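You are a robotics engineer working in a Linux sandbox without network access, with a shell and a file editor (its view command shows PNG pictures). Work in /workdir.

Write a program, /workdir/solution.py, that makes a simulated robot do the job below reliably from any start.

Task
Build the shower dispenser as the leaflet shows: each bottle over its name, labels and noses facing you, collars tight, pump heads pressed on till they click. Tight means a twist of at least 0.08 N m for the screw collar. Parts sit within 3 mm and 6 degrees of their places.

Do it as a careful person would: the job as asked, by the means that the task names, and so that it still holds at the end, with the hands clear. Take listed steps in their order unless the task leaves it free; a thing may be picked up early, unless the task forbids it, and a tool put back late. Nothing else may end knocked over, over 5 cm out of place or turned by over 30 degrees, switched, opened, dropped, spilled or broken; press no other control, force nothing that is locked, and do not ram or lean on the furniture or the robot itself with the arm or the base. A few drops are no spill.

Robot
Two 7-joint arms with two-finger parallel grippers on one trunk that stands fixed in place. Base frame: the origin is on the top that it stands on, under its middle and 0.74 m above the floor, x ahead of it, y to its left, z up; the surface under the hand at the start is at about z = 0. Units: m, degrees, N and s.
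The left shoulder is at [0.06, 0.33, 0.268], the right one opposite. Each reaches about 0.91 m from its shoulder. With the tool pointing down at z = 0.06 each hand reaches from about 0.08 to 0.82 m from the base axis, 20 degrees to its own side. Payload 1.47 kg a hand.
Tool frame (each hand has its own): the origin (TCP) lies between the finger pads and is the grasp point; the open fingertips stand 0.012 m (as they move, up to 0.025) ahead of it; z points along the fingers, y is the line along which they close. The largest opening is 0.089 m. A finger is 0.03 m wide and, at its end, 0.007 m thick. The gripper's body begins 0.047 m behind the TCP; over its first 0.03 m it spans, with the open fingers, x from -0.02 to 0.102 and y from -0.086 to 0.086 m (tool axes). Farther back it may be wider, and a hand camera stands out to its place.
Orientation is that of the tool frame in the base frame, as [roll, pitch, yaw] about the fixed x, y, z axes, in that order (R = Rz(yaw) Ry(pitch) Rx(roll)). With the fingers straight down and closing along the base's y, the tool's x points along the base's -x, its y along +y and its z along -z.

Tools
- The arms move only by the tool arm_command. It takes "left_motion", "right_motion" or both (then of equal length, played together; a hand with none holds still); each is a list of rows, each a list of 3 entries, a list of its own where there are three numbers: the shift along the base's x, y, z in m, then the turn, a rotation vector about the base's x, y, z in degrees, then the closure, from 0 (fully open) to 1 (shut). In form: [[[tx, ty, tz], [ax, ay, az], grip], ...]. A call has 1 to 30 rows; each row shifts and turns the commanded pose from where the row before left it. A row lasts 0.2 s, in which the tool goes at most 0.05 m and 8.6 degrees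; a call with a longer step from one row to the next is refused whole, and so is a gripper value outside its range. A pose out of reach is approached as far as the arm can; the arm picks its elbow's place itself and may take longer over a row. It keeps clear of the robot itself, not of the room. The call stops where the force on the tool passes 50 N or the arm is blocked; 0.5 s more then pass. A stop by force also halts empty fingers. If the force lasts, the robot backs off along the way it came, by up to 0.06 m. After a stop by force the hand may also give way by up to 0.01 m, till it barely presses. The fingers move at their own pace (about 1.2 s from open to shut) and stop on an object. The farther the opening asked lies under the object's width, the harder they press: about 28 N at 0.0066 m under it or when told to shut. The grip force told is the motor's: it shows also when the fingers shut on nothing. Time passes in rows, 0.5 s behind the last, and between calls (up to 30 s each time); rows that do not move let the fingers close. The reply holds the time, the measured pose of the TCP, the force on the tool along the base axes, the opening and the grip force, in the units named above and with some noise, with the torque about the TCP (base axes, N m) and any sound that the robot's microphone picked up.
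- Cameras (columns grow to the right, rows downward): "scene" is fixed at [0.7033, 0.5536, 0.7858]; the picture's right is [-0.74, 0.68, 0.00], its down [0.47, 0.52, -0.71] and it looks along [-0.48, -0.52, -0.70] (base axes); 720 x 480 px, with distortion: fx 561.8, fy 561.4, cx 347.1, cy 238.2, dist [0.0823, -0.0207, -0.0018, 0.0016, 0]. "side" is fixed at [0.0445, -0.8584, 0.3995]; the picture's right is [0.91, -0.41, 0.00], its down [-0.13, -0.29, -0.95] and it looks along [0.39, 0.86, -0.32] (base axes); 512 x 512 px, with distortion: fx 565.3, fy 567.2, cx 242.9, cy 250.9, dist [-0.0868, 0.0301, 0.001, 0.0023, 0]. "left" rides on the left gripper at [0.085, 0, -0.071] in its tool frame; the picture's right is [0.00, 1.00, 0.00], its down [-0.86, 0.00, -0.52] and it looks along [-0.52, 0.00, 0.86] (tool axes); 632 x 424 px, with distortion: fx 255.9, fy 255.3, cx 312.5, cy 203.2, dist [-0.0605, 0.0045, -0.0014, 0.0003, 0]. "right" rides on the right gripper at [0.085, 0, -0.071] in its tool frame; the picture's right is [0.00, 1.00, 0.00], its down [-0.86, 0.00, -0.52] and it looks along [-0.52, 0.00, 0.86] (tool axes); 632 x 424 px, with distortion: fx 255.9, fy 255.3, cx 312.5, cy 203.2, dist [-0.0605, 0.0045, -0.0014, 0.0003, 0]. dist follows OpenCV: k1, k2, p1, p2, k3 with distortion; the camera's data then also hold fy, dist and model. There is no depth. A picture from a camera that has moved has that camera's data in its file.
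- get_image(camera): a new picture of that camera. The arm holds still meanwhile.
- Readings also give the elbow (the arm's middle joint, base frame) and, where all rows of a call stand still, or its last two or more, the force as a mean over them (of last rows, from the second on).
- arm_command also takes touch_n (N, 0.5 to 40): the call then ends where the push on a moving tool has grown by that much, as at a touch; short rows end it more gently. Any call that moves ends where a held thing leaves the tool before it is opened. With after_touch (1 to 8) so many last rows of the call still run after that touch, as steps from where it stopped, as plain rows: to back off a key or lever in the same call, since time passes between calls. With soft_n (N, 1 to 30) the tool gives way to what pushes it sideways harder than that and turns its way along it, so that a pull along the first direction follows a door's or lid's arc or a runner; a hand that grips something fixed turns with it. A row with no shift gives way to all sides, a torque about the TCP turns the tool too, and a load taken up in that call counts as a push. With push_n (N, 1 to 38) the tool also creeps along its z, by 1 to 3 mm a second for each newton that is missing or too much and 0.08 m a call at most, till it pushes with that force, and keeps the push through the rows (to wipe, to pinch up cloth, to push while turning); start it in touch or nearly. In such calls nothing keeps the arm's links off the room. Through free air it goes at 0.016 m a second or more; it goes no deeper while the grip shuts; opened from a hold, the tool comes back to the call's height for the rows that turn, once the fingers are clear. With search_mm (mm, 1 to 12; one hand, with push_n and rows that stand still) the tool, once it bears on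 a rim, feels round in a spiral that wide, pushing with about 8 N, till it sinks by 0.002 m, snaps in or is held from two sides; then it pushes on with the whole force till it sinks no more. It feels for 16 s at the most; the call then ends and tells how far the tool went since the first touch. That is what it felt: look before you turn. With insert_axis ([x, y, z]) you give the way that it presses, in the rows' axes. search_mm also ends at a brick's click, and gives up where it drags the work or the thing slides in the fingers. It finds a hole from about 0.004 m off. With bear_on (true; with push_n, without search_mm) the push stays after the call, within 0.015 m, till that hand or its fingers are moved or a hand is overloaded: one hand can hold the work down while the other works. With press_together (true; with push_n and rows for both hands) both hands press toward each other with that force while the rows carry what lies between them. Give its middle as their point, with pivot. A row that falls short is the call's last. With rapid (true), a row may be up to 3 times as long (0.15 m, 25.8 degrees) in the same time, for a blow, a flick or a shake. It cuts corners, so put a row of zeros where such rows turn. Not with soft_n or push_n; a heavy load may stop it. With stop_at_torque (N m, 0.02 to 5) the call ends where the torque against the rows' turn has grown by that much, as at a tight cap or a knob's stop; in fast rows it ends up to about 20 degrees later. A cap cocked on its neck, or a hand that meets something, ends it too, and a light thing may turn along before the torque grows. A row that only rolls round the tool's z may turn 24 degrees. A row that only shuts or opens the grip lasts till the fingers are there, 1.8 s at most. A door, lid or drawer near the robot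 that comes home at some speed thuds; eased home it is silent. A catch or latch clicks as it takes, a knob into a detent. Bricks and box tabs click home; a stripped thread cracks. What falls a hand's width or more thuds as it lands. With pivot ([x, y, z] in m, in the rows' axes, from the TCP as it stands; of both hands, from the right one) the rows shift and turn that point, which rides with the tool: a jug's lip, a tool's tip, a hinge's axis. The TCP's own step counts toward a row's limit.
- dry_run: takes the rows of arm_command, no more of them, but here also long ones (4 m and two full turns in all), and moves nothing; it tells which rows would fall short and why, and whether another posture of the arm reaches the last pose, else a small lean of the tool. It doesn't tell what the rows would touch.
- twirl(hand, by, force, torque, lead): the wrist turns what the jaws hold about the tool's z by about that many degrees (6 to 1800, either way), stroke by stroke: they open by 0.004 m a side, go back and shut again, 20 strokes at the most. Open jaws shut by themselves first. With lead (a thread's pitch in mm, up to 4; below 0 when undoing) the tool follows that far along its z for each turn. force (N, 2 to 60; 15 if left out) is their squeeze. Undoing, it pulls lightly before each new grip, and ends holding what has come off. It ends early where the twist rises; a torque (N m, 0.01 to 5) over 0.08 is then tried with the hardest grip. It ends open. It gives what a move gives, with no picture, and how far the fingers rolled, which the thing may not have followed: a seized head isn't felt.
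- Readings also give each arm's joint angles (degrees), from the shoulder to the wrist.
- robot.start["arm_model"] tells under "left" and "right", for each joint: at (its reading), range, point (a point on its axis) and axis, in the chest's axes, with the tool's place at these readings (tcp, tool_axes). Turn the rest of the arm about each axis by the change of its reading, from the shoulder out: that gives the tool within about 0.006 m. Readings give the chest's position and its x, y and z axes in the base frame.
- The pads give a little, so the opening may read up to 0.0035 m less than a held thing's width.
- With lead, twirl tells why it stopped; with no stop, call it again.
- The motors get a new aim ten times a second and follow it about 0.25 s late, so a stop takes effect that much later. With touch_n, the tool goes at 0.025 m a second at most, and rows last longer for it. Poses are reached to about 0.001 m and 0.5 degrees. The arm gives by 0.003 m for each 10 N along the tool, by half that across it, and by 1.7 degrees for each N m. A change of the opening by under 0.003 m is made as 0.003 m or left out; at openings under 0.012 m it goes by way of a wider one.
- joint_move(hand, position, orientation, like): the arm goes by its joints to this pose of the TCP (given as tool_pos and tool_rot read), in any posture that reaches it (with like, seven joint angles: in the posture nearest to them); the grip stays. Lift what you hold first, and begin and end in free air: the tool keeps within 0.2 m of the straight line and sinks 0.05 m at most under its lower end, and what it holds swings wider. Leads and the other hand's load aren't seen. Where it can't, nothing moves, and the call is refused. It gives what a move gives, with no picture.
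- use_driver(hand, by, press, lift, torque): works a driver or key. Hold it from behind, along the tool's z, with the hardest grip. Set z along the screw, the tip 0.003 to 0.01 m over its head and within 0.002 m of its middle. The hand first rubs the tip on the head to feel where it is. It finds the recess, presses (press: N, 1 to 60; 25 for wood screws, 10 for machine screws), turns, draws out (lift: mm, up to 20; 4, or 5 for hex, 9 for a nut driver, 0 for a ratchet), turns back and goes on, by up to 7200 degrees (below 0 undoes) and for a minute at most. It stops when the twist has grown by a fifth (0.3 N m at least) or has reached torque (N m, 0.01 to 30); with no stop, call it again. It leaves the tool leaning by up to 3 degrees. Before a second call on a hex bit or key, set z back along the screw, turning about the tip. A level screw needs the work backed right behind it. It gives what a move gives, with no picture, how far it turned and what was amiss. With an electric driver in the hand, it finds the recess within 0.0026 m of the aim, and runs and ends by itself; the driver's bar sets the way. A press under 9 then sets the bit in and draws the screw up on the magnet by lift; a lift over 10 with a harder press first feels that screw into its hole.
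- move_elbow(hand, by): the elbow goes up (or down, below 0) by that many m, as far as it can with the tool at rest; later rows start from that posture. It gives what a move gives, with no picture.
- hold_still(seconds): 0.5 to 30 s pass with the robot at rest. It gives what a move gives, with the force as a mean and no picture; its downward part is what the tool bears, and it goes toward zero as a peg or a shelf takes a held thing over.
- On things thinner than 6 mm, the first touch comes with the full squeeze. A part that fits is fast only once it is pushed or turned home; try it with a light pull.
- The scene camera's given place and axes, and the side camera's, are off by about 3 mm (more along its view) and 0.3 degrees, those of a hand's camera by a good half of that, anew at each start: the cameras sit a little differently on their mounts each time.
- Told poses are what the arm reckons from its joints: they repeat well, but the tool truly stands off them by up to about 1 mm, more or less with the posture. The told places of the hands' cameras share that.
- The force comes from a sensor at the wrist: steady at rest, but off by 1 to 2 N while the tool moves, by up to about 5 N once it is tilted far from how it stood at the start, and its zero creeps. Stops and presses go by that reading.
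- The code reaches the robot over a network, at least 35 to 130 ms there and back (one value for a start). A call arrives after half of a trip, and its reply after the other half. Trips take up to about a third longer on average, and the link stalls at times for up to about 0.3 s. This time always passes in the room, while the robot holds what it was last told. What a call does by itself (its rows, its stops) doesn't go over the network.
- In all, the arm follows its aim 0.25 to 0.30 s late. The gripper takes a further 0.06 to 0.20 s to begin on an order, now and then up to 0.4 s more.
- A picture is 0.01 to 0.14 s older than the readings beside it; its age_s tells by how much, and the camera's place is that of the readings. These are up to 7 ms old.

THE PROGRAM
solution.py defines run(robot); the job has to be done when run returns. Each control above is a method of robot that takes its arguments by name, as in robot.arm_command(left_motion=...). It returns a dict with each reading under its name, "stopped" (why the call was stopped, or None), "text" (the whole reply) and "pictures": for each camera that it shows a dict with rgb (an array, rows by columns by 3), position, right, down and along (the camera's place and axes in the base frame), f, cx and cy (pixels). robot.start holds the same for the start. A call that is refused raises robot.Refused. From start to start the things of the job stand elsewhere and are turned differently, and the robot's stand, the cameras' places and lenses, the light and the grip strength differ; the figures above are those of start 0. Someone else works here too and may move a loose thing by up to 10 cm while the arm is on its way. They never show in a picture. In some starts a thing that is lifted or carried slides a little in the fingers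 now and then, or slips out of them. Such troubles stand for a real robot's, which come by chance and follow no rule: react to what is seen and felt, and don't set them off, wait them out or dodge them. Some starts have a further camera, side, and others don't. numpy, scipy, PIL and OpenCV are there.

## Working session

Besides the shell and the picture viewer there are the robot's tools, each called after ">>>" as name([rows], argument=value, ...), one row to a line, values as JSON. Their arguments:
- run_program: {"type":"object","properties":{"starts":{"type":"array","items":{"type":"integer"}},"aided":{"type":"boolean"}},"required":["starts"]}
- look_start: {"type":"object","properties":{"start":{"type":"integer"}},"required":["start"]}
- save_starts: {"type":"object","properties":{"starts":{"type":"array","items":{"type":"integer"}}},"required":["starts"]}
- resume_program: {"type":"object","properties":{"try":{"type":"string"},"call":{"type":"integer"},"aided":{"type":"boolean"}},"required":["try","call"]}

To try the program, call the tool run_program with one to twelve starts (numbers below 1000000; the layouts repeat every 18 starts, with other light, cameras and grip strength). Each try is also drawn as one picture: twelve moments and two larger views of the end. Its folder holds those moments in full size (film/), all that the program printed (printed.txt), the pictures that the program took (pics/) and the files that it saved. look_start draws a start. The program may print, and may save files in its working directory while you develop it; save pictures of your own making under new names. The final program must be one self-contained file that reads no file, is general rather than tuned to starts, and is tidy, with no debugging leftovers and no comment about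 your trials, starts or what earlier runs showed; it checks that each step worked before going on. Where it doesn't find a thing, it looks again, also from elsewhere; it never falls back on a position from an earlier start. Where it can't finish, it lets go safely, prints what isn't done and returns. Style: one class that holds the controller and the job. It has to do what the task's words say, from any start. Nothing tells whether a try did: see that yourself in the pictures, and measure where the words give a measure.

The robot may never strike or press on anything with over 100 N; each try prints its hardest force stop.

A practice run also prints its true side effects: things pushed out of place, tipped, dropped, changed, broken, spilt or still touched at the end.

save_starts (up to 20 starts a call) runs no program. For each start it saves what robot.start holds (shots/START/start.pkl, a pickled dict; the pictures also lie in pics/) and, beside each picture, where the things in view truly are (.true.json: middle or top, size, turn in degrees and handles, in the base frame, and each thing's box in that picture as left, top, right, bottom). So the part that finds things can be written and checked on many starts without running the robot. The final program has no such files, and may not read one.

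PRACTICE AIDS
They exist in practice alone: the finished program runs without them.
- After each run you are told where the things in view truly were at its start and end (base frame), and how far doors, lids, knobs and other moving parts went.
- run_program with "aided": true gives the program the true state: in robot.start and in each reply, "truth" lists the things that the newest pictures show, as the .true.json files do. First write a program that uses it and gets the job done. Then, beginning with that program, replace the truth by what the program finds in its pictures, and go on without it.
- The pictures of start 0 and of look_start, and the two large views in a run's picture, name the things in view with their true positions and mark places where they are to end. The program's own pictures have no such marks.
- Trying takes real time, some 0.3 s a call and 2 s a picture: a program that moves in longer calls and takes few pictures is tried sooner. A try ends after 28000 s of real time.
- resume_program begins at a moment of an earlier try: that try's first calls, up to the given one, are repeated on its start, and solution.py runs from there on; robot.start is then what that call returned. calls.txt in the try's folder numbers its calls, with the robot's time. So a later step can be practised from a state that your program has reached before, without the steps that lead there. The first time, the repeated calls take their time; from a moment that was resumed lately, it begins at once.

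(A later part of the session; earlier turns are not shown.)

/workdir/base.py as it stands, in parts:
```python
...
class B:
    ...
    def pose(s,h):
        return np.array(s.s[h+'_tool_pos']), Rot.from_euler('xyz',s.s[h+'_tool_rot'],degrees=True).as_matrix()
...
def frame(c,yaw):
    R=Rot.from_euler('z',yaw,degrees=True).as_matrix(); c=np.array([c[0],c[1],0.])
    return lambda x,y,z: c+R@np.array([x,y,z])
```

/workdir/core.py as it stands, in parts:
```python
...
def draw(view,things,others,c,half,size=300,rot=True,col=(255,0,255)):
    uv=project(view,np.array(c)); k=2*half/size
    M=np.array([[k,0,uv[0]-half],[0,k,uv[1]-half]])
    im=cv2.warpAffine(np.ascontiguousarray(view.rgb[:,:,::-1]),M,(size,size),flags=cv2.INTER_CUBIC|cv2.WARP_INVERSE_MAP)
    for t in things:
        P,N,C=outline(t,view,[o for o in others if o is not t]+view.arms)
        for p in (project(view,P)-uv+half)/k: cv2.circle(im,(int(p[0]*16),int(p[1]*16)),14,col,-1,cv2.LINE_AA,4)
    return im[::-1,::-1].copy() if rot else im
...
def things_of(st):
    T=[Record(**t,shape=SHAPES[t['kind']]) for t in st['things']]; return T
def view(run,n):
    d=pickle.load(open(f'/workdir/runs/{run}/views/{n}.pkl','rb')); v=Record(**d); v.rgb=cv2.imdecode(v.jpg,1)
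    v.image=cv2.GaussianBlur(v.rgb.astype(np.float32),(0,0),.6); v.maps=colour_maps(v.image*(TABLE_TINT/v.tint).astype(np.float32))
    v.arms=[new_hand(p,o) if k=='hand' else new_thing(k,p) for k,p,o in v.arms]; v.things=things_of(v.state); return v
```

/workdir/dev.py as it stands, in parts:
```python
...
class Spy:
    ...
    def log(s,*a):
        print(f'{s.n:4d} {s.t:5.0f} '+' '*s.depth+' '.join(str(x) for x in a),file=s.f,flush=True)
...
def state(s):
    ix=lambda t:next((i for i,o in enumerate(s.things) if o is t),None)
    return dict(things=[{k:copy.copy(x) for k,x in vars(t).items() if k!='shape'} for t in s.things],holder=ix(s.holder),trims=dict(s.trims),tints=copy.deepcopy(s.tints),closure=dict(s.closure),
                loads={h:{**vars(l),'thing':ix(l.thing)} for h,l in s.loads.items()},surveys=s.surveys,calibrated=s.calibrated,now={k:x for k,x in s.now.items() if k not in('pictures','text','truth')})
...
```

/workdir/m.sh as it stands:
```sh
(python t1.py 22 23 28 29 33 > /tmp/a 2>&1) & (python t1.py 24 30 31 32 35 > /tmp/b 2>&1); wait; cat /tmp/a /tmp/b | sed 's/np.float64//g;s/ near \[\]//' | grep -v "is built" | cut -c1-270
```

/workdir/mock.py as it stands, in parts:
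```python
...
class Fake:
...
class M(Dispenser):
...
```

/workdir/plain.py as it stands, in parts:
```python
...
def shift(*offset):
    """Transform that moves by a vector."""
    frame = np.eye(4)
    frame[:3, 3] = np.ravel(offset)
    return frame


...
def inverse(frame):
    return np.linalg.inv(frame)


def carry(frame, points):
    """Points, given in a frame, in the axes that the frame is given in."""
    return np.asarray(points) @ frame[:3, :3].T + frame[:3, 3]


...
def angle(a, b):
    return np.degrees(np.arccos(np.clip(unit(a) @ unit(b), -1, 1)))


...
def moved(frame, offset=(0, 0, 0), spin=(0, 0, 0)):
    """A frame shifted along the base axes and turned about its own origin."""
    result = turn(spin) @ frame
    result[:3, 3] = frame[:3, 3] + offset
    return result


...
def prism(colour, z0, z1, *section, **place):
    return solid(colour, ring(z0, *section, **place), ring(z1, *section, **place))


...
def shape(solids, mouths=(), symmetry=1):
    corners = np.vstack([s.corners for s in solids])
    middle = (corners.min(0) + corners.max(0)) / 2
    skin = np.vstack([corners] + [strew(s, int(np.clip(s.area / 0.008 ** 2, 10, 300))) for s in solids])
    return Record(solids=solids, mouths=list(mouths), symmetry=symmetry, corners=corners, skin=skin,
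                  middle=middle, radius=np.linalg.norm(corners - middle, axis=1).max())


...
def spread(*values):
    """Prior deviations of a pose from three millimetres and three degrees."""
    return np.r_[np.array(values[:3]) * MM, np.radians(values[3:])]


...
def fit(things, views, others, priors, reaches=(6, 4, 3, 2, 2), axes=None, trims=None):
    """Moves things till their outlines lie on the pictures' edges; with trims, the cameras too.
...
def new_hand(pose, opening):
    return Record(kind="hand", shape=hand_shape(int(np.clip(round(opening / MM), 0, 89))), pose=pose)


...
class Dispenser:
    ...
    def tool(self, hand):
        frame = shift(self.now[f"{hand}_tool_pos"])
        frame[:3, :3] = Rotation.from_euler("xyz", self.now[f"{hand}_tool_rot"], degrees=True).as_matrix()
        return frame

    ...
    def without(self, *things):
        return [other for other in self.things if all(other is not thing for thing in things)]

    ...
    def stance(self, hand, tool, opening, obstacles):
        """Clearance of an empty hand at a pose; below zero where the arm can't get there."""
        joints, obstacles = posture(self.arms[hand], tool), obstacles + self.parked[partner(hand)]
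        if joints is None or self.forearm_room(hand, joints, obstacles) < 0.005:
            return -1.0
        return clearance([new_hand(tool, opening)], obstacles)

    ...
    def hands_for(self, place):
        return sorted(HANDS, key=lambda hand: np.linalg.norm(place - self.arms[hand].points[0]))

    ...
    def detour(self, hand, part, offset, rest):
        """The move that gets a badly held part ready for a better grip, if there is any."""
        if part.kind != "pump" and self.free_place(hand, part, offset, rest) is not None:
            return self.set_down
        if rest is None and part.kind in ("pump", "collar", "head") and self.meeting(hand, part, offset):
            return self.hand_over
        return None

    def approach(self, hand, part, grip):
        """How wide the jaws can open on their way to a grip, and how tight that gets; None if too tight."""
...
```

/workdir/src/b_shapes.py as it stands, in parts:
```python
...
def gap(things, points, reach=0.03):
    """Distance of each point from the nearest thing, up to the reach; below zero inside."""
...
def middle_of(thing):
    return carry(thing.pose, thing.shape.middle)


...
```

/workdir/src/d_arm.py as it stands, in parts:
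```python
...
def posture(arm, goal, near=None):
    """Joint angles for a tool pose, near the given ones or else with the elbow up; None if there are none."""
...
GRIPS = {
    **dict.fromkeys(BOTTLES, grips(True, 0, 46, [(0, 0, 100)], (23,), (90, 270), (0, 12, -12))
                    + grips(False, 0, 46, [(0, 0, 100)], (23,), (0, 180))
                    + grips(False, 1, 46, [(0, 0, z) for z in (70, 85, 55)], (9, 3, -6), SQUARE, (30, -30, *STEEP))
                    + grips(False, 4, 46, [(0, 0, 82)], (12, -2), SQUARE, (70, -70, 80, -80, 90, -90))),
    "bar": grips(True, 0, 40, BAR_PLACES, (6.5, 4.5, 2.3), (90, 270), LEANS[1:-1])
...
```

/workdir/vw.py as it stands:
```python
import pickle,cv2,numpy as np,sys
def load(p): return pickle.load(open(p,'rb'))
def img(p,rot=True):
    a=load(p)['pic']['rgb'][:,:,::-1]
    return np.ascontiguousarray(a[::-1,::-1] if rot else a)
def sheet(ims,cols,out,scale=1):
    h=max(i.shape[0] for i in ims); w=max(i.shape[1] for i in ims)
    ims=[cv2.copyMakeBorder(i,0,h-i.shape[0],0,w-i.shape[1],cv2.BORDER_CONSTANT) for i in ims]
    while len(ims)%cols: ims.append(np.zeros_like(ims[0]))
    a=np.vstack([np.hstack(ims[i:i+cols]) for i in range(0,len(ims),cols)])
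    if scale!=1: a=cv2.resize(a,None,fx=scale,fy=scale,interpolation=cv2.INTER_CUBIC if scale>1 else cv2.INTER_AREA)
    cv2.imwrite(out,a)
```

```bash
cd /workdir
grep -v '^ *[0-9]* *[0-9]* *\. ' runs/010_start1/log.txt | cut -c6-190 | head -120
```

```text
    0 > survey
   39  > find_things
   39   < adopt cpu0 leaflet [503.2  64.1 132.5] y-86.9 t0.0 q0.29 
   39   < adopt cpu0 holder [280.   86.3  67.5] y-85.8 t0.0 q0.31 ERR [-1.  -2.7 -0.5] dy0.2 truetilt 0 
   39   < adopt cpu0 pump board [ 269.7 -180.4   65. ] y-90.1 t0.0 q0.46 
   39   < adopt cpu0 bottle board [263.2 392.    8. ] y-89.9 t0.0 q0.25 ERR [ 3.2  2.  -0. ] dy0.1 truetilt 0 
   39   < adopt cpu0 pump [ 339.  -124.3   88.5] y-82.0 t1.3 q0.52 ERR [-1.   0.7  0.5] dy0.0 truetilt 0 
   39   < adopt cpu0 pump [ 337.4 -233.7   89.2] y-91.3 t3.1 q0.45 ERR [-2.6  1.3  1.2] dy0.0 truetilt 0 
   39   < adopt cpu0 pump [ 338.1 -178.8   89.4] y-102.1 t2.7 q0.41 ERR [-1.9  1.2  1.4] dy0.0 truetilt 0 
   39   < adopt cpu0 bar [214.7 390.6  18.7] y-90.0 t0.0 q0.36 ERR [-0.3  0.6 -1.3] dy-0.0 truetilt 0 
   39   < adopt cpu0 green [384.7 456.4  64.9] y-139.7 t0.7 q0.58 ERR [ 0.7  0.4 -3.1] dy177.3 truetilt 0 
   39   < adopt cpu0 brown [316.7 294.4  74. ] y103.5 t0.3 q0.48 ERR [ 0.7  0.4 -2. ] dy-3.5 truetilt 0 
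   39   < adopt cpu0 cream [300.3 475.5  74.6] y-90.2 t0.2 q0.30 ERR [ 0.3  0.5 -1.4] dy-0.2 truetilt 0 
   39   < adopt cpu0 collar [ 277.3 -266.8   18.2] y-127.1 t0.9 q0.50 ERR [-0.7  0.2 -0.8] dy0.0 truetilt 0 
   39   < adopt cpu0 collar [261.8 -75.3  16.5] y-174.8 t19.8 q0.44 ERR [-0.2  0.7  0.5] dy0.0 truetilt 22 
   39   < adopt cpu0 collar [ 270.  -179.7   19.3] y-63.6 t0.6 q0.39 ERR [0.  0.3 0.3] dy0.0 truetilt 0 
   39   < adopt cpu0 head [190.9 -60.1   9.5] y174.2 t24.6 q0.58 ERR [-0.1 -0.1 -0.5] dy1.2 truetilt 20 
   39   < adopt cpu0 head [ 182.4 -244.1   18.1] y142.6 t1.0 q0.46 ERR [ 0.4 -0.1 -0.9] dy0.6 truetilt 0 
   39   < adopt cpu0 head [ 203.1 -124.9   17.3] y-90.0 t6.4 q0.45 ERR [ 1.1  0.1 -1.7] dy0.0 truetilt 0 
   39  < find_things cpu61 left [ 0.1  0.1 -0.4] [-3.2 -2.5  0.2] right [-0.1  0.7  1.2] [-0.5 -0.6  1. ]
   39  > calibrate
   94  < calibrate cpu3 left [-0.6 -0.2 -0.5] [-3.5 -1.9  0.6] right [-0.5  0.1  1.2] [-1.1 -0.2  0.8]
   94 > slide_holder
   94  < holder_grip cpu0 left 4 of 4 end [310.9 103.6]
  105  < check d [-0.   0.3  0. ] [-0. -0.  0.] q0.48 holder [280.9  88.9  67.5] y-86.2 t0.0 q0.31 ERR [-0.1 -0.1 -0.5] dy-0.2 truetilt 0
  118  < check d [-3.3 -0.2  0. ] [-0.  -0.  -0.2] q0.38 holder [302.6 104.8  67.5] y-91.0 t0.0 q0.31 ERR [ 0.6 -0.2 -0.5] dy0.0 truetilt 0
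  137  < check d [0.1 0.2 0. ] [-0.  0. -0.] q0.49 holder [302.7 105.1  67.5] y-91.0 t0.0 q0.31 ERR [ 0.7  0.1 -0.5] dy-0.0 truetilt 0
  137 > do_step
  137  > study brown [316.5 294.6  74.1] y106.9 t0.4 q0.48
  150   < read_label cpu0 brown [315.7 294.1  73.3] y106.6 t0.0 q0.49 ERR [-0.3  0.1 -2.7] dy-0.4 truetilt 0 True
  150  < study cpu2 brown [315.7 294.1  73.3] y106.6 t0.0 q0.49 ERR [-0.3  0.1 -2.7] dy-0.4 truetilt 0 
  150  < way_to_grip cpu0 way(left fin=True open=0.070 cost=0.0 dir=[  0.   0. -10.])
  150  > take brown [315.7 294.1  73.3] y106.6 t0.0 q0.49 way(left fin=True open=0.070 cost=0.0 dir=[  0.   0. -10.])
  155   < check d [-0.3  0.6  0.1] [-0.   0.  -0.2] q0.41 brown [315.4 294.8  73.4] y106.3 t0.0 q0.49 ERR [-0.6  0.8 -2.6] dy-0.7 truetilt 0
  167  > insert left
  176   < check_load q0.51 d [ 1.1 -0.1 -0.6] [0.  0.8 0.1] brown [301.2  39.8 132.6] y-91.1 t0.7 q0.49 ERR [ 0.2 -0.2 -1.4] dy-0.1 truetilt 0
  176   < check d [0.2 0.4 0. ] [-0.  -0.   0.1] q0.47 holder [303.  105.5  67.5] y-90.9 t0.0 q0.31 ERR [ 1.   0.5 -0.5] dy0.1 truetilt 0
  179   < check_load q0.55 d [-0.4  0.2 -0.3] [ 0.  -0.2  0.1] brown [301.9  39.4 117.4] y-90.8 t0.0 q0.49 ERR [ 0.9  0.4 -1.6] dy0.2 truetilt 1
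  179   < check d [0.2 0.  0. ] [-0.  -0.   0.1] q0.49 holder [303.1 105.5  67.6] y-90.9 t0.0 q0.31 ERR [ 1.1  0.5 -0.4] dy0.1 truetilt 0
  190 > do_step
  190  > study green [384.8 456.1  66.8] y-138.5 t0.5 q0.58
  203   < read_label cpu0 green [384.  456.3  66.5] y44.0 t0.0 q0.53 ERR [-0.   0.3 -1.5] dy1.0 truetilt 0 True
  203  < study cpu2 green [384.  456.3  66.5] y44.0 t0.0 q0.53 ERR [-0.   0.3 -1.5] dy1.0 truetilt 0 
  203  < way_to_grip cpu0 way(left fin=True open=0.070 cost=0.0 dir=[  0.   0. -10.])
  203  > take green [384.  456.3  66.5] y44.0 t0.0 q0.53 way(left fin=True open=0.070 cost=0.0 dir=[  0.   0. -10.])
  209   < check d [ 0.1  0.2 -0.1] [-0.  -0.   0.5] q0.55 green [384.  456.5  66.4] y44.5 t0.0 q0.53 ERR [ 0.   0.5 -1.6] dy1.5 truetilt 0
  221  > insert left
  231   < check_load q0.47 d [ 0.4 -0.4  0.5] [0.1 0.1 0.1] green [304.4 172.4 132. ] y-91.0 t0.1 q0.53 ERR [ 0.4  0.4 -1. ] dy1.0 truetilt 0
  231   < check d [-0.4 -0.2  0. ] [ 0.   0.  -0.1] q0.37 holder [302.7 105.4  67.6] y-91.0 t0.0 q0.31 ERR [ 0.7  0.4 -0.4] dy0.0 truetilt 0
  234   < check_load q0.48 d [ 0.2  0.3 -0. ] [-0.   0.1  0.3] green [303.8 171.2 117.5] y-91.2 t0.2 q0.53 ERR [ 0.8  0.2 -1.5] dy0.8 truetilt 0
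  234   < check d [-0. -0.  0.] [-0. -0. -0.] q0.38 holder [302.7 105.3  67.6] y-91.0 t0.0 q0.31 ERR [ 0.7  0.3 -0.4] dy-0.0 truetilt 0
  246 > do_step
  246  > study cream [300.3 475.5  74.6] y-90.2 t0.2 q0.30
  268   < read_label cpu1 cream [299.7 475.1  74.8] y-89.7 t0.0 q0.29 ERR [-0.3  0.1 -1.2] dy0.3 truetilt 0 True
  268  < study cpu3 cream [299.7 475.1  74.8] y-89.7 t0.0 q0.29 ERR [-0.3  0.1 -1.2] dy0.3 truetilt 0 
  268  < way_to_grip cpu0 way(left fin=True open=0.070 cost=0.0 dir=[ -0.   0. -10.])
  268  > take cream [299.7 475.1  74.8] y-89.7 t0.0 q0.29 way(left fin=True open=0.070 cost=0.0 dir=[ -0.   0. -10.])
  275   < check d [ 0.   0.  -0.1] [-0.  -0.  -0.1] q0.33 cream [299.7 475.2  74.7] y-89.8 t0.0 q0.29 ERR [-0.3  0.2 -1.3] dy0.2 truetilt 0
  286  > insert left
  290   < check_load q0.27 d [ 0.6 -0.1 -0.2] [-0.1  0.6  0. ] cream [303.6 106.6 132.7] y-91.0 t0.7 q0.29 ERR [ 0.6  0.6 -1.3] dy-0.0 truetilt 0
  290   < check d [-0.  -2.3  0. ] [-0. -0. -0.] q0.37 holder [302.7 103.   67.6] y-91.0 t0.0 q0.31 ERR [ 0.7 -2.  -0.4] dy-0.0 truetilt 0
  294   < check_load q0.30 d [-0.9  0.2 -0.1] [-0.  -0.4  0.1] cream [301.5 103.3 117.7] y-91.0 t0.2 q0.29 ERR [ 0.5  1.3 -0.3] dy0.0 truetilt 0
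  294   < check d [-0.   1.2  0. ] [0. 0. 0.] q0.27 holder [302.7 104.2  67.6] y-91.0 t0.0 q0.31 ERR [ 0.7 -0.8 -0.4] dy-0.0 truetilt 0
  307 > do_step
  307  > study bar [215.1 390.5  19.4] y-90.0 t1.2 q0.36
  320  < study cpu2 bar [215.3 390.   19.3] y-90.1 t0.0 q0.43 ERR [ 0.3 -0.  -0.7] dy-0.1 truetilt 0 
  320  < way_to_grip cpu0 way(left fin=True open=0.064 cost=2.1 dir=[ 1.7  0.  -9.8])
  320  > take bar [215.3 390.   19.3] y-90.1 t0.0 q0.43 way(left fin=True open=0.064 cost=2.1 dir=[ 1.7  0.  -9.8])
  327   < check d [-0.4  0.1  0.1] [-0.  -0.   0.1] q0.56 bar [214.9 390.1  19.4] y-90.1 t0.0 q0.43 ERR [-0.1  0.1 -0.6] dy-0.1 truetilt 0
  338  > insert left
  342   < check_load q0.49 d [-0.4  0.5 -0.1] [-0.3 -0.1 -0. ] bar [303.2 104.5 182.2] y89.1 t0.5 q0.43 ERR [ 0.2  0.5 -0.8] dy0.1 truetilt 0
  342   < check d [0.1 0.9 0. ] [ 0.  -0.  -0.1] q0.36 holder [302.7 105.1  67.6] y-91.1 t0.0 q0.31 ERR [ 0.7  0.1 -0.4] dy-0.1 truetilt 0
  346   < check_load q0.43 d [0.3 0.1 0.1] [-0. -0.  0.] bar [302.4 105.  166.5] y89.2 t0.3 q0.43 ERR [ 0.4  1.  -0.5] dy0.2 truetilt 0
  346   < check d [-0.2  0.   0. ] [ 0. -0. -0.] q0.36 holder [302.6 105.1  67.6] y-91.1 t0.0 q0.31 ERR [ 0.6  0.1 -0.4] dy-0.1 truetilt 0
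  359 > do_step
  359  > study pump [ 339.  -124.3   88.5] y-82.0 t1.3 q0.52
  375  < study cpu2 pump [ 339.6 -125.2   88.4] y-141.6 t0.0 q0.46 ERR [-0.4 -0.2  0.4] dy0.0 truetilt 0 
  375  < way_to_grip cpu0 way(right fin=True open=0.038 cost=0.3 dir=[ -0.  -0. -10.])
  375  > take pump [ 339.6 -125.2   88.4] y-141.6 t0.0 q0.46 way(right fin=True open=0.038 cost=0.3 dir=[ -0.  -0. -10.])
  384   < check d [-0. -0. -0.] [ 0. -0.  0.] q0.44 pump [ 339.5 -125.2   88.4] y-141.6 t0.0 q0.46 ERR [-0.5 -0.2  0.4] dy0.0 truetilt 0
  397  > insert right
  403   < check_load q0.54 d [-2.   0.2  3.6] [ 0.1  0.6 -0. ] pump [304.7 171.2 253.4] y119.0 t0.6 q0.46 ERR [ 1.7  0.2 -3.6] dy0.0 truetilt 0
  403   < check d [ 0.1 -0.7  0. ] [0. 0. 0.] q0.25 green [303.9 170.4  81.6] y-91.1 t0.0 q0.53 ERR [-0.1  0.4 -0.4] dy0.9 truetilt 0
  406   < check_load q0.62 d [-0.1 -0.1  0.1] [ 0.1 -0.1  0. ] pump [304.2 169.8 241.7] y118.9 t0.2 q0.46 ERR [ 2.2 -0.2 -3.3] dy0.0 truetilt 1
  406   < check d [ 0.1 -0.5  0. ] [0. 0. 0.] q0.34 green [304.  169.9  81.6] y-91.1 t0.0 q0.53 ERR [-0.  -0.1 -0.4] dy0.9 truetilt 0
  418   < check_load q0.60 d [-1.2 -0.2  2. ] [0.1 3.4 0. ] pump [302.4 170.2 145.5] y118.8 t3.6 q0.46 ERR [ 0.4 -0.8 -5.5] dy0.0 truetilt 0
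  418   < check d [-0.1 -0.2 -0. ] [ 0. -0.  0.] q0.41 green [303.8 169.7  81.6] y-91.1 t0.0 q0.53 ERR [-0.2 -0.3 -0.4] dy0.9 truetilt 0
  420   < check_load q0.60 d [ 0.1 -0.   0. ] [ 0.1  0.2 -0. ] pump [305.  169.8 148.7] y118.7 t0.1 q0.46 ERR [ 1.  -0.2 -5.3] dy0.0 truetilt 4
  420   < check d [-0.2 -0.  -0. ] [ 0. -0. -0.] q0.47 green [303.6 169.7  81.6] y-91.1 t0.0 q0.53 ERR [-0.4 -0.3 -0.4] dy0.9 truetilt 0
  429 > do_step
  429  > study pump [ 338.1 -178.8   89.4] y-102.1 t2.7 q0.41
  443  < study cpu2 pump [ 339.4 -180.1   88. ] y-106.4 t0.0 q0.45 ERR [-0.6 -0.1  0. ] dy0.0 truetilt 0 
  443  < way_to_grip cpu0 way(right fin=True open=0.038 cost=0.4 dir=[ -0.  -0. -10.])
  443  > take pump [ 339.4 -180.1   88. ] y-106.4 t0.0 q0.45 way(right fin=True open=0.038 cost=0.4 dir=[ -0.  -0. -10.])
  448   < check d [-0.  -0.1 -0. ] [ 0. -0. -0.] q0.44 pump [ 339.4 -180.2   88. ] y-106.4 t0.0 q0.45 ERR [-0.6 -0.2  0. ] dy0.0 truetilt 0
  462  > insert right
  469   < check_load q0.52 d [-0.1 -0.2  0.3] [ 0.2 -0.3 -0. ] pump [302.9 105.  256.1] y163.6 t0.4 q0.45 ERR [0.9 0.  0.1] dy0.0 truetilt 0
  469   < check d [ 0.1 -0.9 -0. ] [-0.  0.  0.] q0.30 cream [302.7 104.2  81.6] y-91.1 t0.0 q0.29 ERR [-0.3  0.2 -0.4] dy-0.1 truetilt 0
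  472   < check_load q0.59 d [-0.2  0.1 -0. ] [-0.1  0.  -0. ] pump [303.  104.  242.8] y164.1 t0.4 q0.45 ERR [ 0.   0.  -0.2] dy0.0 truetilt 0
  472   < check d [ 0.3 -0.5  0. ] [0. 0. 0.] q0.35 cream [302.9 103.7  81.6] y-91.1 t0.0 q0.29 ERR [-0.1 -0.3 -0.4] dy-0.1 truetilt 0
  484   < check_load q0.44 d [-1.7  0.2  2.9] [ 0.   1.6 -0. ] pump [303.2 103.2 144.6] y164.2 t2.0 q0.45 ERR [ 1.2  0.2 -3.4] dy0.0 truetilt 1
  484   < check d [-0.4  0.1  0. ] [-0.  0.  0.] q0.42 cream [302.6 103.8  81.6] y-91.1 t0.0 q0.29 ERR [-0.4 -0.2 -0.4] dy-0.1 truetilt 0
  486   < check_load q0.55 d [-0.2 -0.3  0.1] [ 0.2 -0.1  0. ] pump [303.2 103.3 148.8] y164.0 t0.2 q0.45 ERR [ 1.2 -0.7 -3.2] dy0.0 truetilt 1
  486   < check d [-0.  -0.2  0. ] [-0.  0.  0.] q0.40 cream [302.6 103.6  81.6] y-91.1 t0.0 q0.29 ERR [-0.4 -0.4 -0.4] dy-0.1 truetilt 0
  495 > do_step
  495  > study pump [ 337.4 -233.7   89.2] y-91.3 t3.1 q0.45
  509  < study cpu2 pump [ 339.4 -235.1   88.3] y-105.4 t0.0 q0.46 ERR [-0.6 -0.1  0.3] dy0.0 truetilt 0 
  509  < way_to_grip cpu0 way(right fin=True open=0.038 cost=0.3 dir=[  0.   0. -10.])
  509  > take pump [ 339.4 -235.1   88.3] y-105.4 t0.0 q0.46 way(right fin=True open=0.038 cost=0.3 dir=[  0.   0. -10.])
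  518   < check d [ 0.  -0.1 -0. ] [ 0.  0. -0.] q0.45 pump [ 339.4 -235.1   88.3] y-105.4 t0.0 q0.46 ERR [-0.6 -0.1  0.3] dy0.0 truetilt 0
  531  > insert right
  535   < check_load q0.55 d [-3.  -0.5  3.7] [-0.   0.5  0. ] pump [303.7  38.5 253.3] y-16.3 t0.7 q0.46 ERR [ 1.7 -0.5 -2.7] dy0.0 truetilt 0
  535   < check d [ 0.3 -1.   0. ] [0. 0. 0.] q0.33 brown [301.6  38.2  81.6] y-91.1 t0.0 q0.49 ERR [-0.4  0.2 -0.4] dy-0.1 truetilt 0
  539   < check_load q0.67 d [-0.   0.4 -0. ] [-0.1  0.1 -0. ] pump [301.4  38.4 242.5] y-16.3 t0.3 q0.46 ERR [ 2.4 -0.6 -3.5] dy0.0 truetilt 1
  539   < check d [ 0.2 -0.1  0. ] [ 0.  0. -0.] q0.34 brown [301.8  38.1  81.6] y-91.1 t0.0 q0.49 ERR [-0.2  0.1 -0.4] dy-0.1 truetilt 0
  550   < check_load q0.63 d [-0.   0.2  1.1] [ 0.1  3.2 -0. ] pump [299.6  38.1 146.7] y-16.3 t3.3 q0.46 ERR [-0.4  0.1 -4.3] dy0.0 truetilt 1
  550   < check d [-0.4  0.2 -0. ] [-0. -0.  0.] q0.47 brown [301.4  38.3  81.6] y-91.1 t0.0 q0.49 ERR [-0.6  0.3 -0.4] dy-0.1 truetilt 0
  553   < check_load q0.74 d [ 0.1 -0.3  0.4] [ 0.1 -0.   0. ] pump [302.1  38.2 148.8] y-15.9 t0.6 q0.46 ERR [ 0.1 -0.8 -4.2] dy0.0 truetilt 4
  553   < check d [-0.2 -0.1 -0. ] [ 0. -0. -0.] q0.50 brown [301.2  38.2  81.6] y-91.1 t0.0 q0.49 ERR [-0.8  0.2 -0.4] dy-0.1 truetilt 0
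  562 > do_step
```

```bash
cd /workdir && awk '/> insert/{n++} n==8' runs/010_start1/log.txt | grep -v 'picture' | cut -c6-230 | sed 's/  */ /g' | sed -n '2,32p'; echo; awk '/> insert/{n++} n==11' runs/010_start1/log.txt | grep -v 'picture' | cut -c6-200 | sed 's/  */ /g'| sed -n '7,34p'
```

```text
 608 . arm_c r p [254.6 -76.7 180.1] F [-0.5 0.8 -1. ] o 32.4 
 610 . joint r p [293.4 170. 318.7] F [-0.7 1.3 -1.4] o 32.4 
 612 . arm_c r p [293.2 170. 238.9] F [-0.6 1.4 -1.5] o 32.4 
 612 < check_load q0.35 d [-0.9 -0. -0.3] [-0. -0.8 0. ] collar [304. 169.8 222.2] y-121.1 t0.8 q0.46 ERR [ 1. -0.2 0.2] dy0.0 truetilt 2
 612 < check d [0.8 0.2 0. ] [-0. 0. -0.] q0.59 pump [304.4 169.9 106.8] y118.9 t0.0 q0.46 ERR [ 0.4 -0.1 -0.2] dy0.0 truetilt 0
 613 . arm_c r p [293.5 170.6 238.8] F [-0.6 1.9 -1.7] o 32.4 
 615 . arm_c r {'touch_n': 5} p [293.9 169.4 222.6] F [-0.8 1.5 -1.8] o 32.4 
 615 < check_load q0.28 d [0.5 0. 0.3] [-0. 0.3 0. ] collar [304.4 169.2 205.3] y-121.3 t0.1 q0.46 ERR [ 0.4 0.2 -0.7] dy0.0 truetilt 2
 615 < check d [-0.4 -0. -0. ] [-0. -0. 0.] q0.57 pump [304. 169.9 106.8] y118.9 t0.0 q0.46 ERR [ 0. -0.1 -0.2] dy0.0 truetilt 0
 616 . arm_c r p [293.4 169.6 223.3] F [-0.6 1.6 -1.8] o 32.4 
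 623 . arm_c r {'touch_n': 5} p [293.7 170.2 169.2] F [-1.1 1.1 -0.9] o 31.9 stopped in row 29 (right hand): the force on the tool changed by as much as was asked; the 
 624 . arm_c r {'touch_n': 5} p [293.4 170.2 169.1] F [-0.6 1.1 3. ] o 31.9 
 626 . arm_c r p [293.4 170.1 169.1] F [-0.7 1.3 -1.6] o 42.0 
 627 . arm_c r p [271. 169.5 204.2] F [-0.7 1.1 -2. ] o 42.0 
 627 > tighten collar [304. 169.9 152.1] y-121.1 t0.0 q0.46
 629 . arm_c r p [271. 170.4 245.2] F [-0.6 1.3 -1.3] o 42.0 
 632 . joint r p [ 239.6 -499.6 380.5] F [-0.6 0.4 0.6] o 42.0 
 636 . joint l p [304.2 170.2 250.2] F [-0.3 -0.1 -0.2] o 50.4 
 637 . arm_c l p [303.8 169.8 211.1] F [-0.5 0.2 -0.1] o 50.4 
 638 . arm_c l p [303.9 170.1 211.4] F [-0.3 0. -0.4] o 43.7 
 638 < check d [ 0. 1.6 -1.3] [-0.1 -0.1 -0. ] q0.44 collar [304. 171.5 150.8] y-121.1 t0.1 q0.46 ERR [ 1. 0.5 -1.2] dy0.0 truetilt 0
 640 . arm_c l p [304.1 171.3 204.1] F [-0.4 -0.1 -0.3] o 43.7 
 644 . arm_c l {'touch_n': 5} p [303.8 171.3 170.4] F [-0.3 -0.2 -0.2] o 43.7 
 709 . twirl l {'by': 1300, 'force': 15, 'torque': 0.15, 'lead': 3} p [304.8 171.6 161.2] F [-0.2 0. -0.1] o 48.0 fingers rolled: 960.0 | strokes: 6
 734 . twirl l {'by': 1300, 'force': 15, 'torque': 0.15, 'lead': 3} p [305.4 171.7 160.3] F [ 0. -0.2 -0.3] o 48.0 the twist at the wrist rose to the torque asked for fingers rolled: 116.0 | strokes: 3
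 735 . arm_c l p [305.4 171.7 160.3] F [ 0. -0.1 -0.2] o 43.9 
 737 . arm_c l p [305.2 171.8 209.9] F [-0.2 0.1 -0.3] o 43.9 
 737 < check d [-0.2 -0. -2. ] [ 0. -0.1 0. ] q0.38 collar [303.8 171.5 141. ] y-121.1 t0.2 q0.46 ERR [-0.2 0.5 -2. ] dy0.0 truetilt 0
 737 < tighten cpu0 collar [303.8 171.5 141. ] y-121.1 t0.2 q0.46 ERR [-0.2 0.5 -2. ] dy0.0 truetilt 0 
 737 > do_step
 737 > study collar [ 270. -179.7 19.3] y-63.6 t0.6 q0.39

 1123 . arm_c r p [310.5 169.5 246.6] F [-0.4 0. 1.3] o 24.0 
 1126 . arm_c r {'touch_n': 5} p [310.4 170.6 232.2] F [-0.5 0.4 1.4] o 24.0 
 1126 < check_load q0.56 d [-0.7 -0.1 -0.4] [ 0.1 -0.6 -0.6] head [288.7 170.9 207.2] y-90.6 t0.6 q0.59 ERR [-0.3 -0.1 -0.8] dy0.4 truetilt 2
 1126 < check d [-0.4 0.2 -0. ] [-0. -0. -0.] q0.23 pump [303.5 170.4 106.8] y118.9 t0.0 q0.46 ERR [ 0.5 0.4 -0.2] dy0.0 truetilt 0
 1127 . arm_c r p [310.1 170.9 231.8] F [-0.3 0.1 1.7] o 24.0 
 1129 . arm_c r {'touch_n': 5} p [310.6 169.7 216.8] F [-0.3 0.3 1.9] o 24.0 stopped in row 10 (right hand): the force on the tool changed by as much as was asked; the 
 1131 . arm_c r {'touch_n': 5} p [310.4 169.9 216.7] F [-0.3 -0.1 2.2] o 24.0 stopped in row 3 (right hand): the force on the tool changed by as much as was asked; the 
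 1132 . arm_c r {'touch_n': 5} p [310.2 169.4 216.7] F [-0.2 0. 2.4] o 24.0 stopped in row 3 (right hand): the force on the tool changed by as much as was asked; the 
 1134 . arm_c r {'touch_n': 5} p [310.5 170.6 216.6] F [-0.5 -0.1 2.1] o 24.0 stopped in row 3 (right hand): the force on the tool changed by as much as was asked; the 
 1136 . arm_c r {'push_n': 20} p [311.1 171.6 212.4] F [-1.7 -2.6 20.4] o 24.0 
 1139 . arm_c r {'push_n': 30} p [311.8 173.1 204.5] F [-2.2 -4.1 28.8] o 24.0 heard: snap
 1142 . arm_c r {'push_n': 38} p [312.4 173.9 181.3] F [-1.5 -3.9 31.4] o 23.2 
 1144 . arm_c r {'push_n': 38} p [312.8 174.1 181. ] F [-2.3 -5.3 37.8] o 23.6 
 1144 < push_home cpu0 False
 1146 . arm_c r p [312.4 174. 181.6] F [-0.5 -0.1 1.3] o 34.0 
 1148 . arm_c r p [324.9 168.1 197.6] F [-0.4 -0.3 1.1] o 34.0 
 1148 > press head [287.9 170.8 191.1] y-91.1 t0.0 q0.59
 1150 . arm_c r p [325.2 168. 278.3] F [-0.7 0. 1.2] o 34.0 
 1154 . joint r p [ 239.7 -500.4 380.1] F [-0.1 0.3 0.3] o 34.0 
 1158 . joint l p [303.3 170. 245.6] F [-0.3 -0.3 -0.5] o 43.9 
 1159 . arm_c l p [303.9 170.9 245.4] F [-0.4 -0.5 -0.3] o 0.0 
 1163 . arm_c l {'touch_n': 5} p [304. 170.4 219.2] F [-0.4 -0.3 0.6] o 0.0 stopped in row 17 (left hand): the force on the tool changed by as much as was asked; the 
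 1164 . arm_c l {'touch_n': 5} p [303.8 170.4 219.2] F [ 0.1 -0.3 0.9] o 0.0 stopped in row 4 (left hand): the force on the tool changed by as much as was asked; the c 
 1166 . arm_c l {'touch_n': 5} p [303.9 170.4 219.2] F [-0.1 -0.1 0.6] o 0.0 stopped in row 3 (left hand): the force on the tool changed by as much as was asked; the c 
 1167 . arm_c l {'touch_n': 5} p [303.9 170.4 219.1] F [-0.2 -0.1 0.7] o 0.0 stopped in row 4 (left hand): the force on the tool changed by as much as was asked; the c 
 1170 . arm_c l {'push_n': 20} p [306.2 168.1 218.1] F [-3.3 1.2 19.4] o 0.0 
 1172 . arm_c l {'push_n': 30} p [307.5 167.4 217.6] F [-7.3 1.3 31.9] o 0.0 
 1175 . arm_c l {'push_n': 38} p [307.5 167. 217.3] F [-7.9 1.2 37.1] o 0.0 
```

```bash
cd /workdir && cat > lg.sh <<'E'
# sh lg.sh run pattern before after [width]
grep -v picture runs/$1/log.txt | sed 's/  */ /g;s/: the force on the tool.*//;s/arm_c //;s/truetilt/tt/;s/{.touch_n.: \([0-9]\)}/T\1/;s/\. / /g' | grep -m${6:-1} -B$3 -A$4 -- "$2" | cut -c1-${5:-150}
E
sh lg.sh 010_start2 '!!' 9 0; echo; sh lg.sh 010_start2 'slipped' 6 0;  grep -A3 'slipped' runs/010_start2/log.txt | tail -1; grep 'study\|way_to\|adopt' runs/010_start2/log.txt | tail -7 | cut -c1-150
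```

```text
 37 91 < holder_grip cpu0 right 15 of 15 end [381.3 5.2]
 38 97  joint r p [237.1 11.9 183.6] F [ 0 -0.2 -0.1] o 88.9 
 39 99  r p [237.1 11.9 183.6] F [ 0.3 -0.3 -0.2] o 33.5 
 40 99 < check d [ 1 -0.1 0 ] [-0 0 -0.] q0.47 holder [262.3 -9.8 67.5] y-42.5 t0.0 q0.37 ERR [ 0.3 0.2 -0.5] dy-0.5 tt 0
 41 100  r p [237.6 12.4 174.3] F [ 0.1 -0.2 -0.1] o 33.5 
 42 102  r p [238 12.5 84.1] F [ 0.2 -0.2 -0.1] o 33.5 
 43 107  r T5 p [238.1 13.1 44.1] F [0.3 0 0.1] o 33.5 
 44 109  r p [238.1 13.2 45 ] F [0.3 0.2 3 ] o 17.9 
 45 114  r p [261.9 23.1 46.2] F [ 3.8 0.9 -5.2] o 22.9 
 46 114 !! check the holder isn't where it was

 114 243  l T5 p [277.3 204.7 110.6] F [-0.7 0.5 0.3] o 69.9 
 115 244  l T5 p [277.2 204.8 109.4] F [-0.5 0.6 0.2] o 69.9 
 116 246  l p [277.3 204.8 109.5] F [-0.4 0.5 0.4] o 46.0 
 117 248  l p [276.9 205 134.1] F [-0.6 0.8 0.1] o 45.2 
 117 248 > insert left
 118 248  l p [277 205 137.2] F [-0.2 0.2 0.2] o 22.4 stopped in row 1 (left hand): the held thing left the tool; the commanded pose is now the 
 118 248 !! insert the cream slipped out of the left hand
 120   253  . arm_c l  p [276.9 205.4 329.8] F [-0.3  0.5  0.1] o 88.9  heard: thud
 205   420  < way_to_grip cpu0 
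 228   454  > study cream [366.1 162.7  27.1] y-104.2 t92.8 q0.53
 236   470  < study cpu2 cream [365.7 163.   27.2] y75.7 t93.4 q0.55 ERR [-1.3 -0.   0.2] dy-20.3 truetilt 93 
 236   470  < way_to_grip cpu0 
 259   508  > study cream [366.2 162.8  27.6] y75.9 t92.8 q0.55
 267   525  < study cpu2 cream [365.9 163.   26.9] y75.6 t93.4 q0.56 ERR [-1.1 -0.  -0.1] dy-20.4 truetilt 93 
 267   525  < way_to_grip cpu0 
```

```bash
cd /workdir && cat > st.py <<'E'
from mock import *
import warnings; warnings.simplefilter('ignore')
def restore(m,st):
    m.things=things_of(st); m.holder=m.things[st['holder']] if st['holder'] is not None else None; m.trims=st['trims']; m.tints=st['tints']; m.closure=st['closure']; m.surveys=st['surveys']; m.calibrated=st['calibrated']
    m.loads={h:Record(**{**l,'thing':m.things[l['thing']]}) for h,l in st['loads'].items()}; m.now=st['now']; return m
def load(path):
    m=restore(M(Fake()),pickle.load(open('/workdir/runs/'+path,'rb'))); m.robot.now=m.now; m.say=''; return m
def why(m,p,n=4):
    o=m.without(p); print('part',p.kind,middle_of(p)*1e3,'z',p.pose[:3,2]*10,'x',p.pose[:3,0]*10)
    for h in m.hands_for(middle_of(p)):
        rows=[]
        for g in GRIPS[p.kind]:
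            tool=p.pose@g.frame
            if angle(tool[:3,2],-Z)>=62: continue
            j=posture(m.arms[h],tool)
            if j is None: continue
            H=new_hand(tool,g.width+.006); sk=carry(tool,H.shape.skin)
            c=min([(sk[:,2].min(),'table')]+[(min(gap([t],sk).min(),gap([H],carry(t.pose,t.shape.skin)).min()),t.kind) for t in o])
            w=m.approach(h,p,g); nxt=''
            if w: nxt=str(bool(m.detour(h,p,inverse(g.frame),None)))
            rows.append((float(round(c[0]*1e3,1)),c[1],f'f{int(g.final)} t{angle(tool[:3,2],-Z):.0f} rel{angle(g.frame[:3,2],-Z):.0f} b{m.stance(h,tool@shift(0,0,-.07),g.width+.02,m.things)*1e3:.0f} {nxt}'))
        print(' ',h,len(rows),sorted(rows,reverse=True)[:n])
E
ls runs/010_start2/*.pkl | xargs -n1 basename | tr '\n' ' '; cat > t2.py <<'E'
from st import *
import vw
m=load('010_start2/state_fail267.pkl'); p=[t for t in m.things if t.kind=='cream'][0]; why(m,p,7)
v=view('010_start2',46); H=v.things[v.state['holder']]
a=draw(v,[H],v.things,middle_of(H),210,420)
import glob
n=max(int(f.split('/')[-1][:-4]) for f in glob.glob('runs/010_start2/views/*'))
v=view('010_start2',n); c=[t for t in v.things if t.kind=='cream'][0]
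b=draw(v,[c],v.things,middle_of(c),150,420)
v=view('010_start1',[n for n in sorted(int(f.split('/')[-1][:-4]) for f in glob.glob('runs/010_start1/views/*')) if 'right' in view('010_start1',n).state['loads']][0]); c=v.things[v.state['loads']['right']['thing']]
d=draw(v,[c],v.things,carry(c.pose,[0,0,-.005]),70,420,rot=False)
vw.sheet([a,b,d],3,'v/a.png')
E
python t2.py
```

```text
state_calibrate.pkl state_do_step.pkl state_fail118.pkl state_fail205.pkl state_fail236.pkl state_fail267.pkl state_fail46.pkl state_find_things.pkl state_insert.pkl state_slide_holder.pkl state_study.pkl state_survey.pkl state_take.pkl part cream [365.9 163.   26.9] z [ 9.7 -2.4 -0.6] x [2.5 9.6 1.4]
  left 48 [(-18.0, 'holder', 'f0 t39 rel55 b-6 '), (-18.0, 'holder', 'f0 t39 rel55 b-6 '), (-18.1, 'green', 'f0 t39 rel55 b-5 '), (-18.1, 'green', 'f0 t39 rel55 b-4 '), (-18.4, 'green', 'f0 t39 rel55 b-4 '), (-18.9, 'green', 'f0 t39 rel55 b-18 '), (-18.9, 'green', 'f0 t25 rel70 b-5 ')]
  right 48 [(-18.0, 'holder', 'f0 t39 rel55 b-6 '), (-18.0, 'holder', 'f0 t39 rel55 b-6 '), (-18.1, 'green', 'f0 t39 rel55 b-5 '), (-18.1, 'green', 'f0 t39 rel55 b-4 '), (-18.4, 'green', 'f0 t39 rel55 b-4 '), (-18.9, 'green', 'f0 t39 rel55 b-18 '), (-18.9, 'green', 'f0 t25 rel70 b-5 ')]
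```

View /workdir/v/a.png

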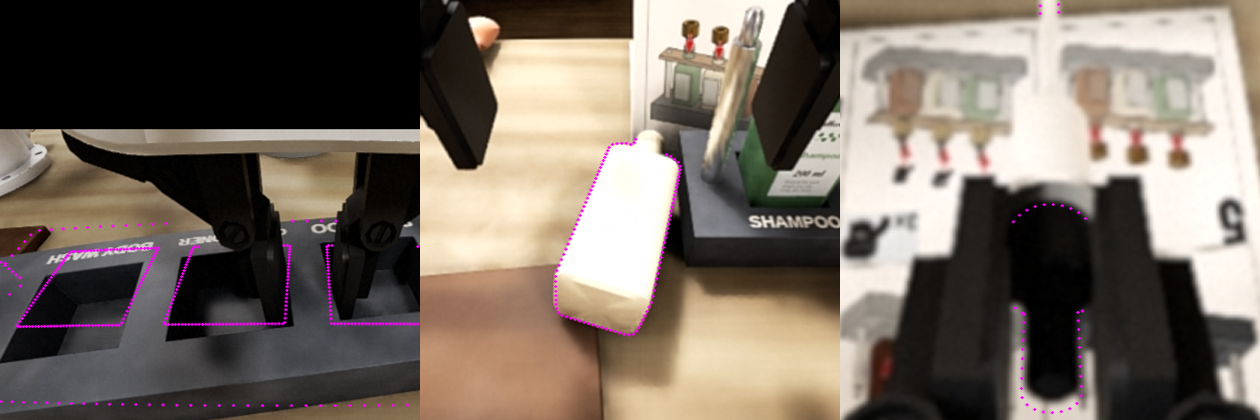

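```bash
cd /workdir
cat > t2.py <<'E'
from st import *
import glob
ns=sorted(int(f.split('/')[-1][:-4]) for f in glob.glob('runs/010_start1/views/*'))
V=[]
for n in ns:
    d=pickle.load(open(f'runs/010_start1/views/{n}.pkl','rb')); L=d['state']['loads']
    if L and d['state']['things'][list(L.values())[0]['thing']]['kind']=='pump': V.append(view('010_start1',n))
V=[V[i] for i in (0,1,4,5,8,9)]
for rs,rb,zb,zt in [(4,7,14,33.5),(3.5,7,14,33.5),(3.25,7,14,33.5),(3.75,7,14,33.5),(3.5,6.5,14,33.5),(3.5,7,12,33.5),(3.5,7,16,33.5),(3.5,7,14,32.5),(3.5,7,14,34.2)]:
    S=shape([prism("black", 2, zb, rb), prism("black", zb, zt, rs), prism("white", 0, 2, 11),prism("white", -30, 0, 7.5), prism("white", -118, -30, 2.5)], symmetry=0)
    E=[];Q=[]
    for v in V:
        p=v.things[v.state['loads']['right']['thing']]; c=min([np.array(o['centre']) for o in v.truth if 'tube' in o['name']],key=lambda c:np.linalg.norm(c-middle_of(p)))
        t=Record(shape=S,pose=moved(p.pose,c-middle_of(p)),kind='pump')
        Q.append(fit([t],[v],[o for o in v.things if o is not p],[spread(3,.4,3,.7,1,.5)],(6,4,3,2,2),v.tool)[0]); E.append((carry(t.pose,[0,0,-.042])-c)@v.tool[:3,:3]*1e3)
    print(rs,rb,zb,zt,'q%.3f'%np.mean(Q),np.mean(E,0),np.std(E,0))
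E
python t2.py
```

```text
4 7 14 33.5 q0.546 [-1.9 -0.1  2.3] [0.1 0.2 0.5]
3.5 7 14 33.5 q0.496 [-1.  -0.1  1. ] [0.3 0.2 0.5]
3.25 7 14 33.5 q0.449 [-0.6 -0.1  0.6] [0.3 0.1 0.5]
3.75 7 14 33.5 q0.553 [-1.3 -0.2  1.5] [0.3 0.2 0.6]
3.5 6.5 14 33.5 q0.472 [ 0.2 -0.1  0.2] [0.3 0.2 0.5]
3.5 7 12 33.5 q0.448 [-0.9 -0.1  1.1] [0.3 0.2 0.5]
3.5 7 16 33.5 q0.477 [-0.9 -0.1  1.1] [0.3 0.2 0.5]
3.5 7 14 32.5 q0.522 [ 0.6 -0.1 -0.9] [0.3 0.2 0.5]
3.5 7 14 34.2 q0.456 [-1.8 -0.1  2.1] [0.2 0.2 0.5]
```

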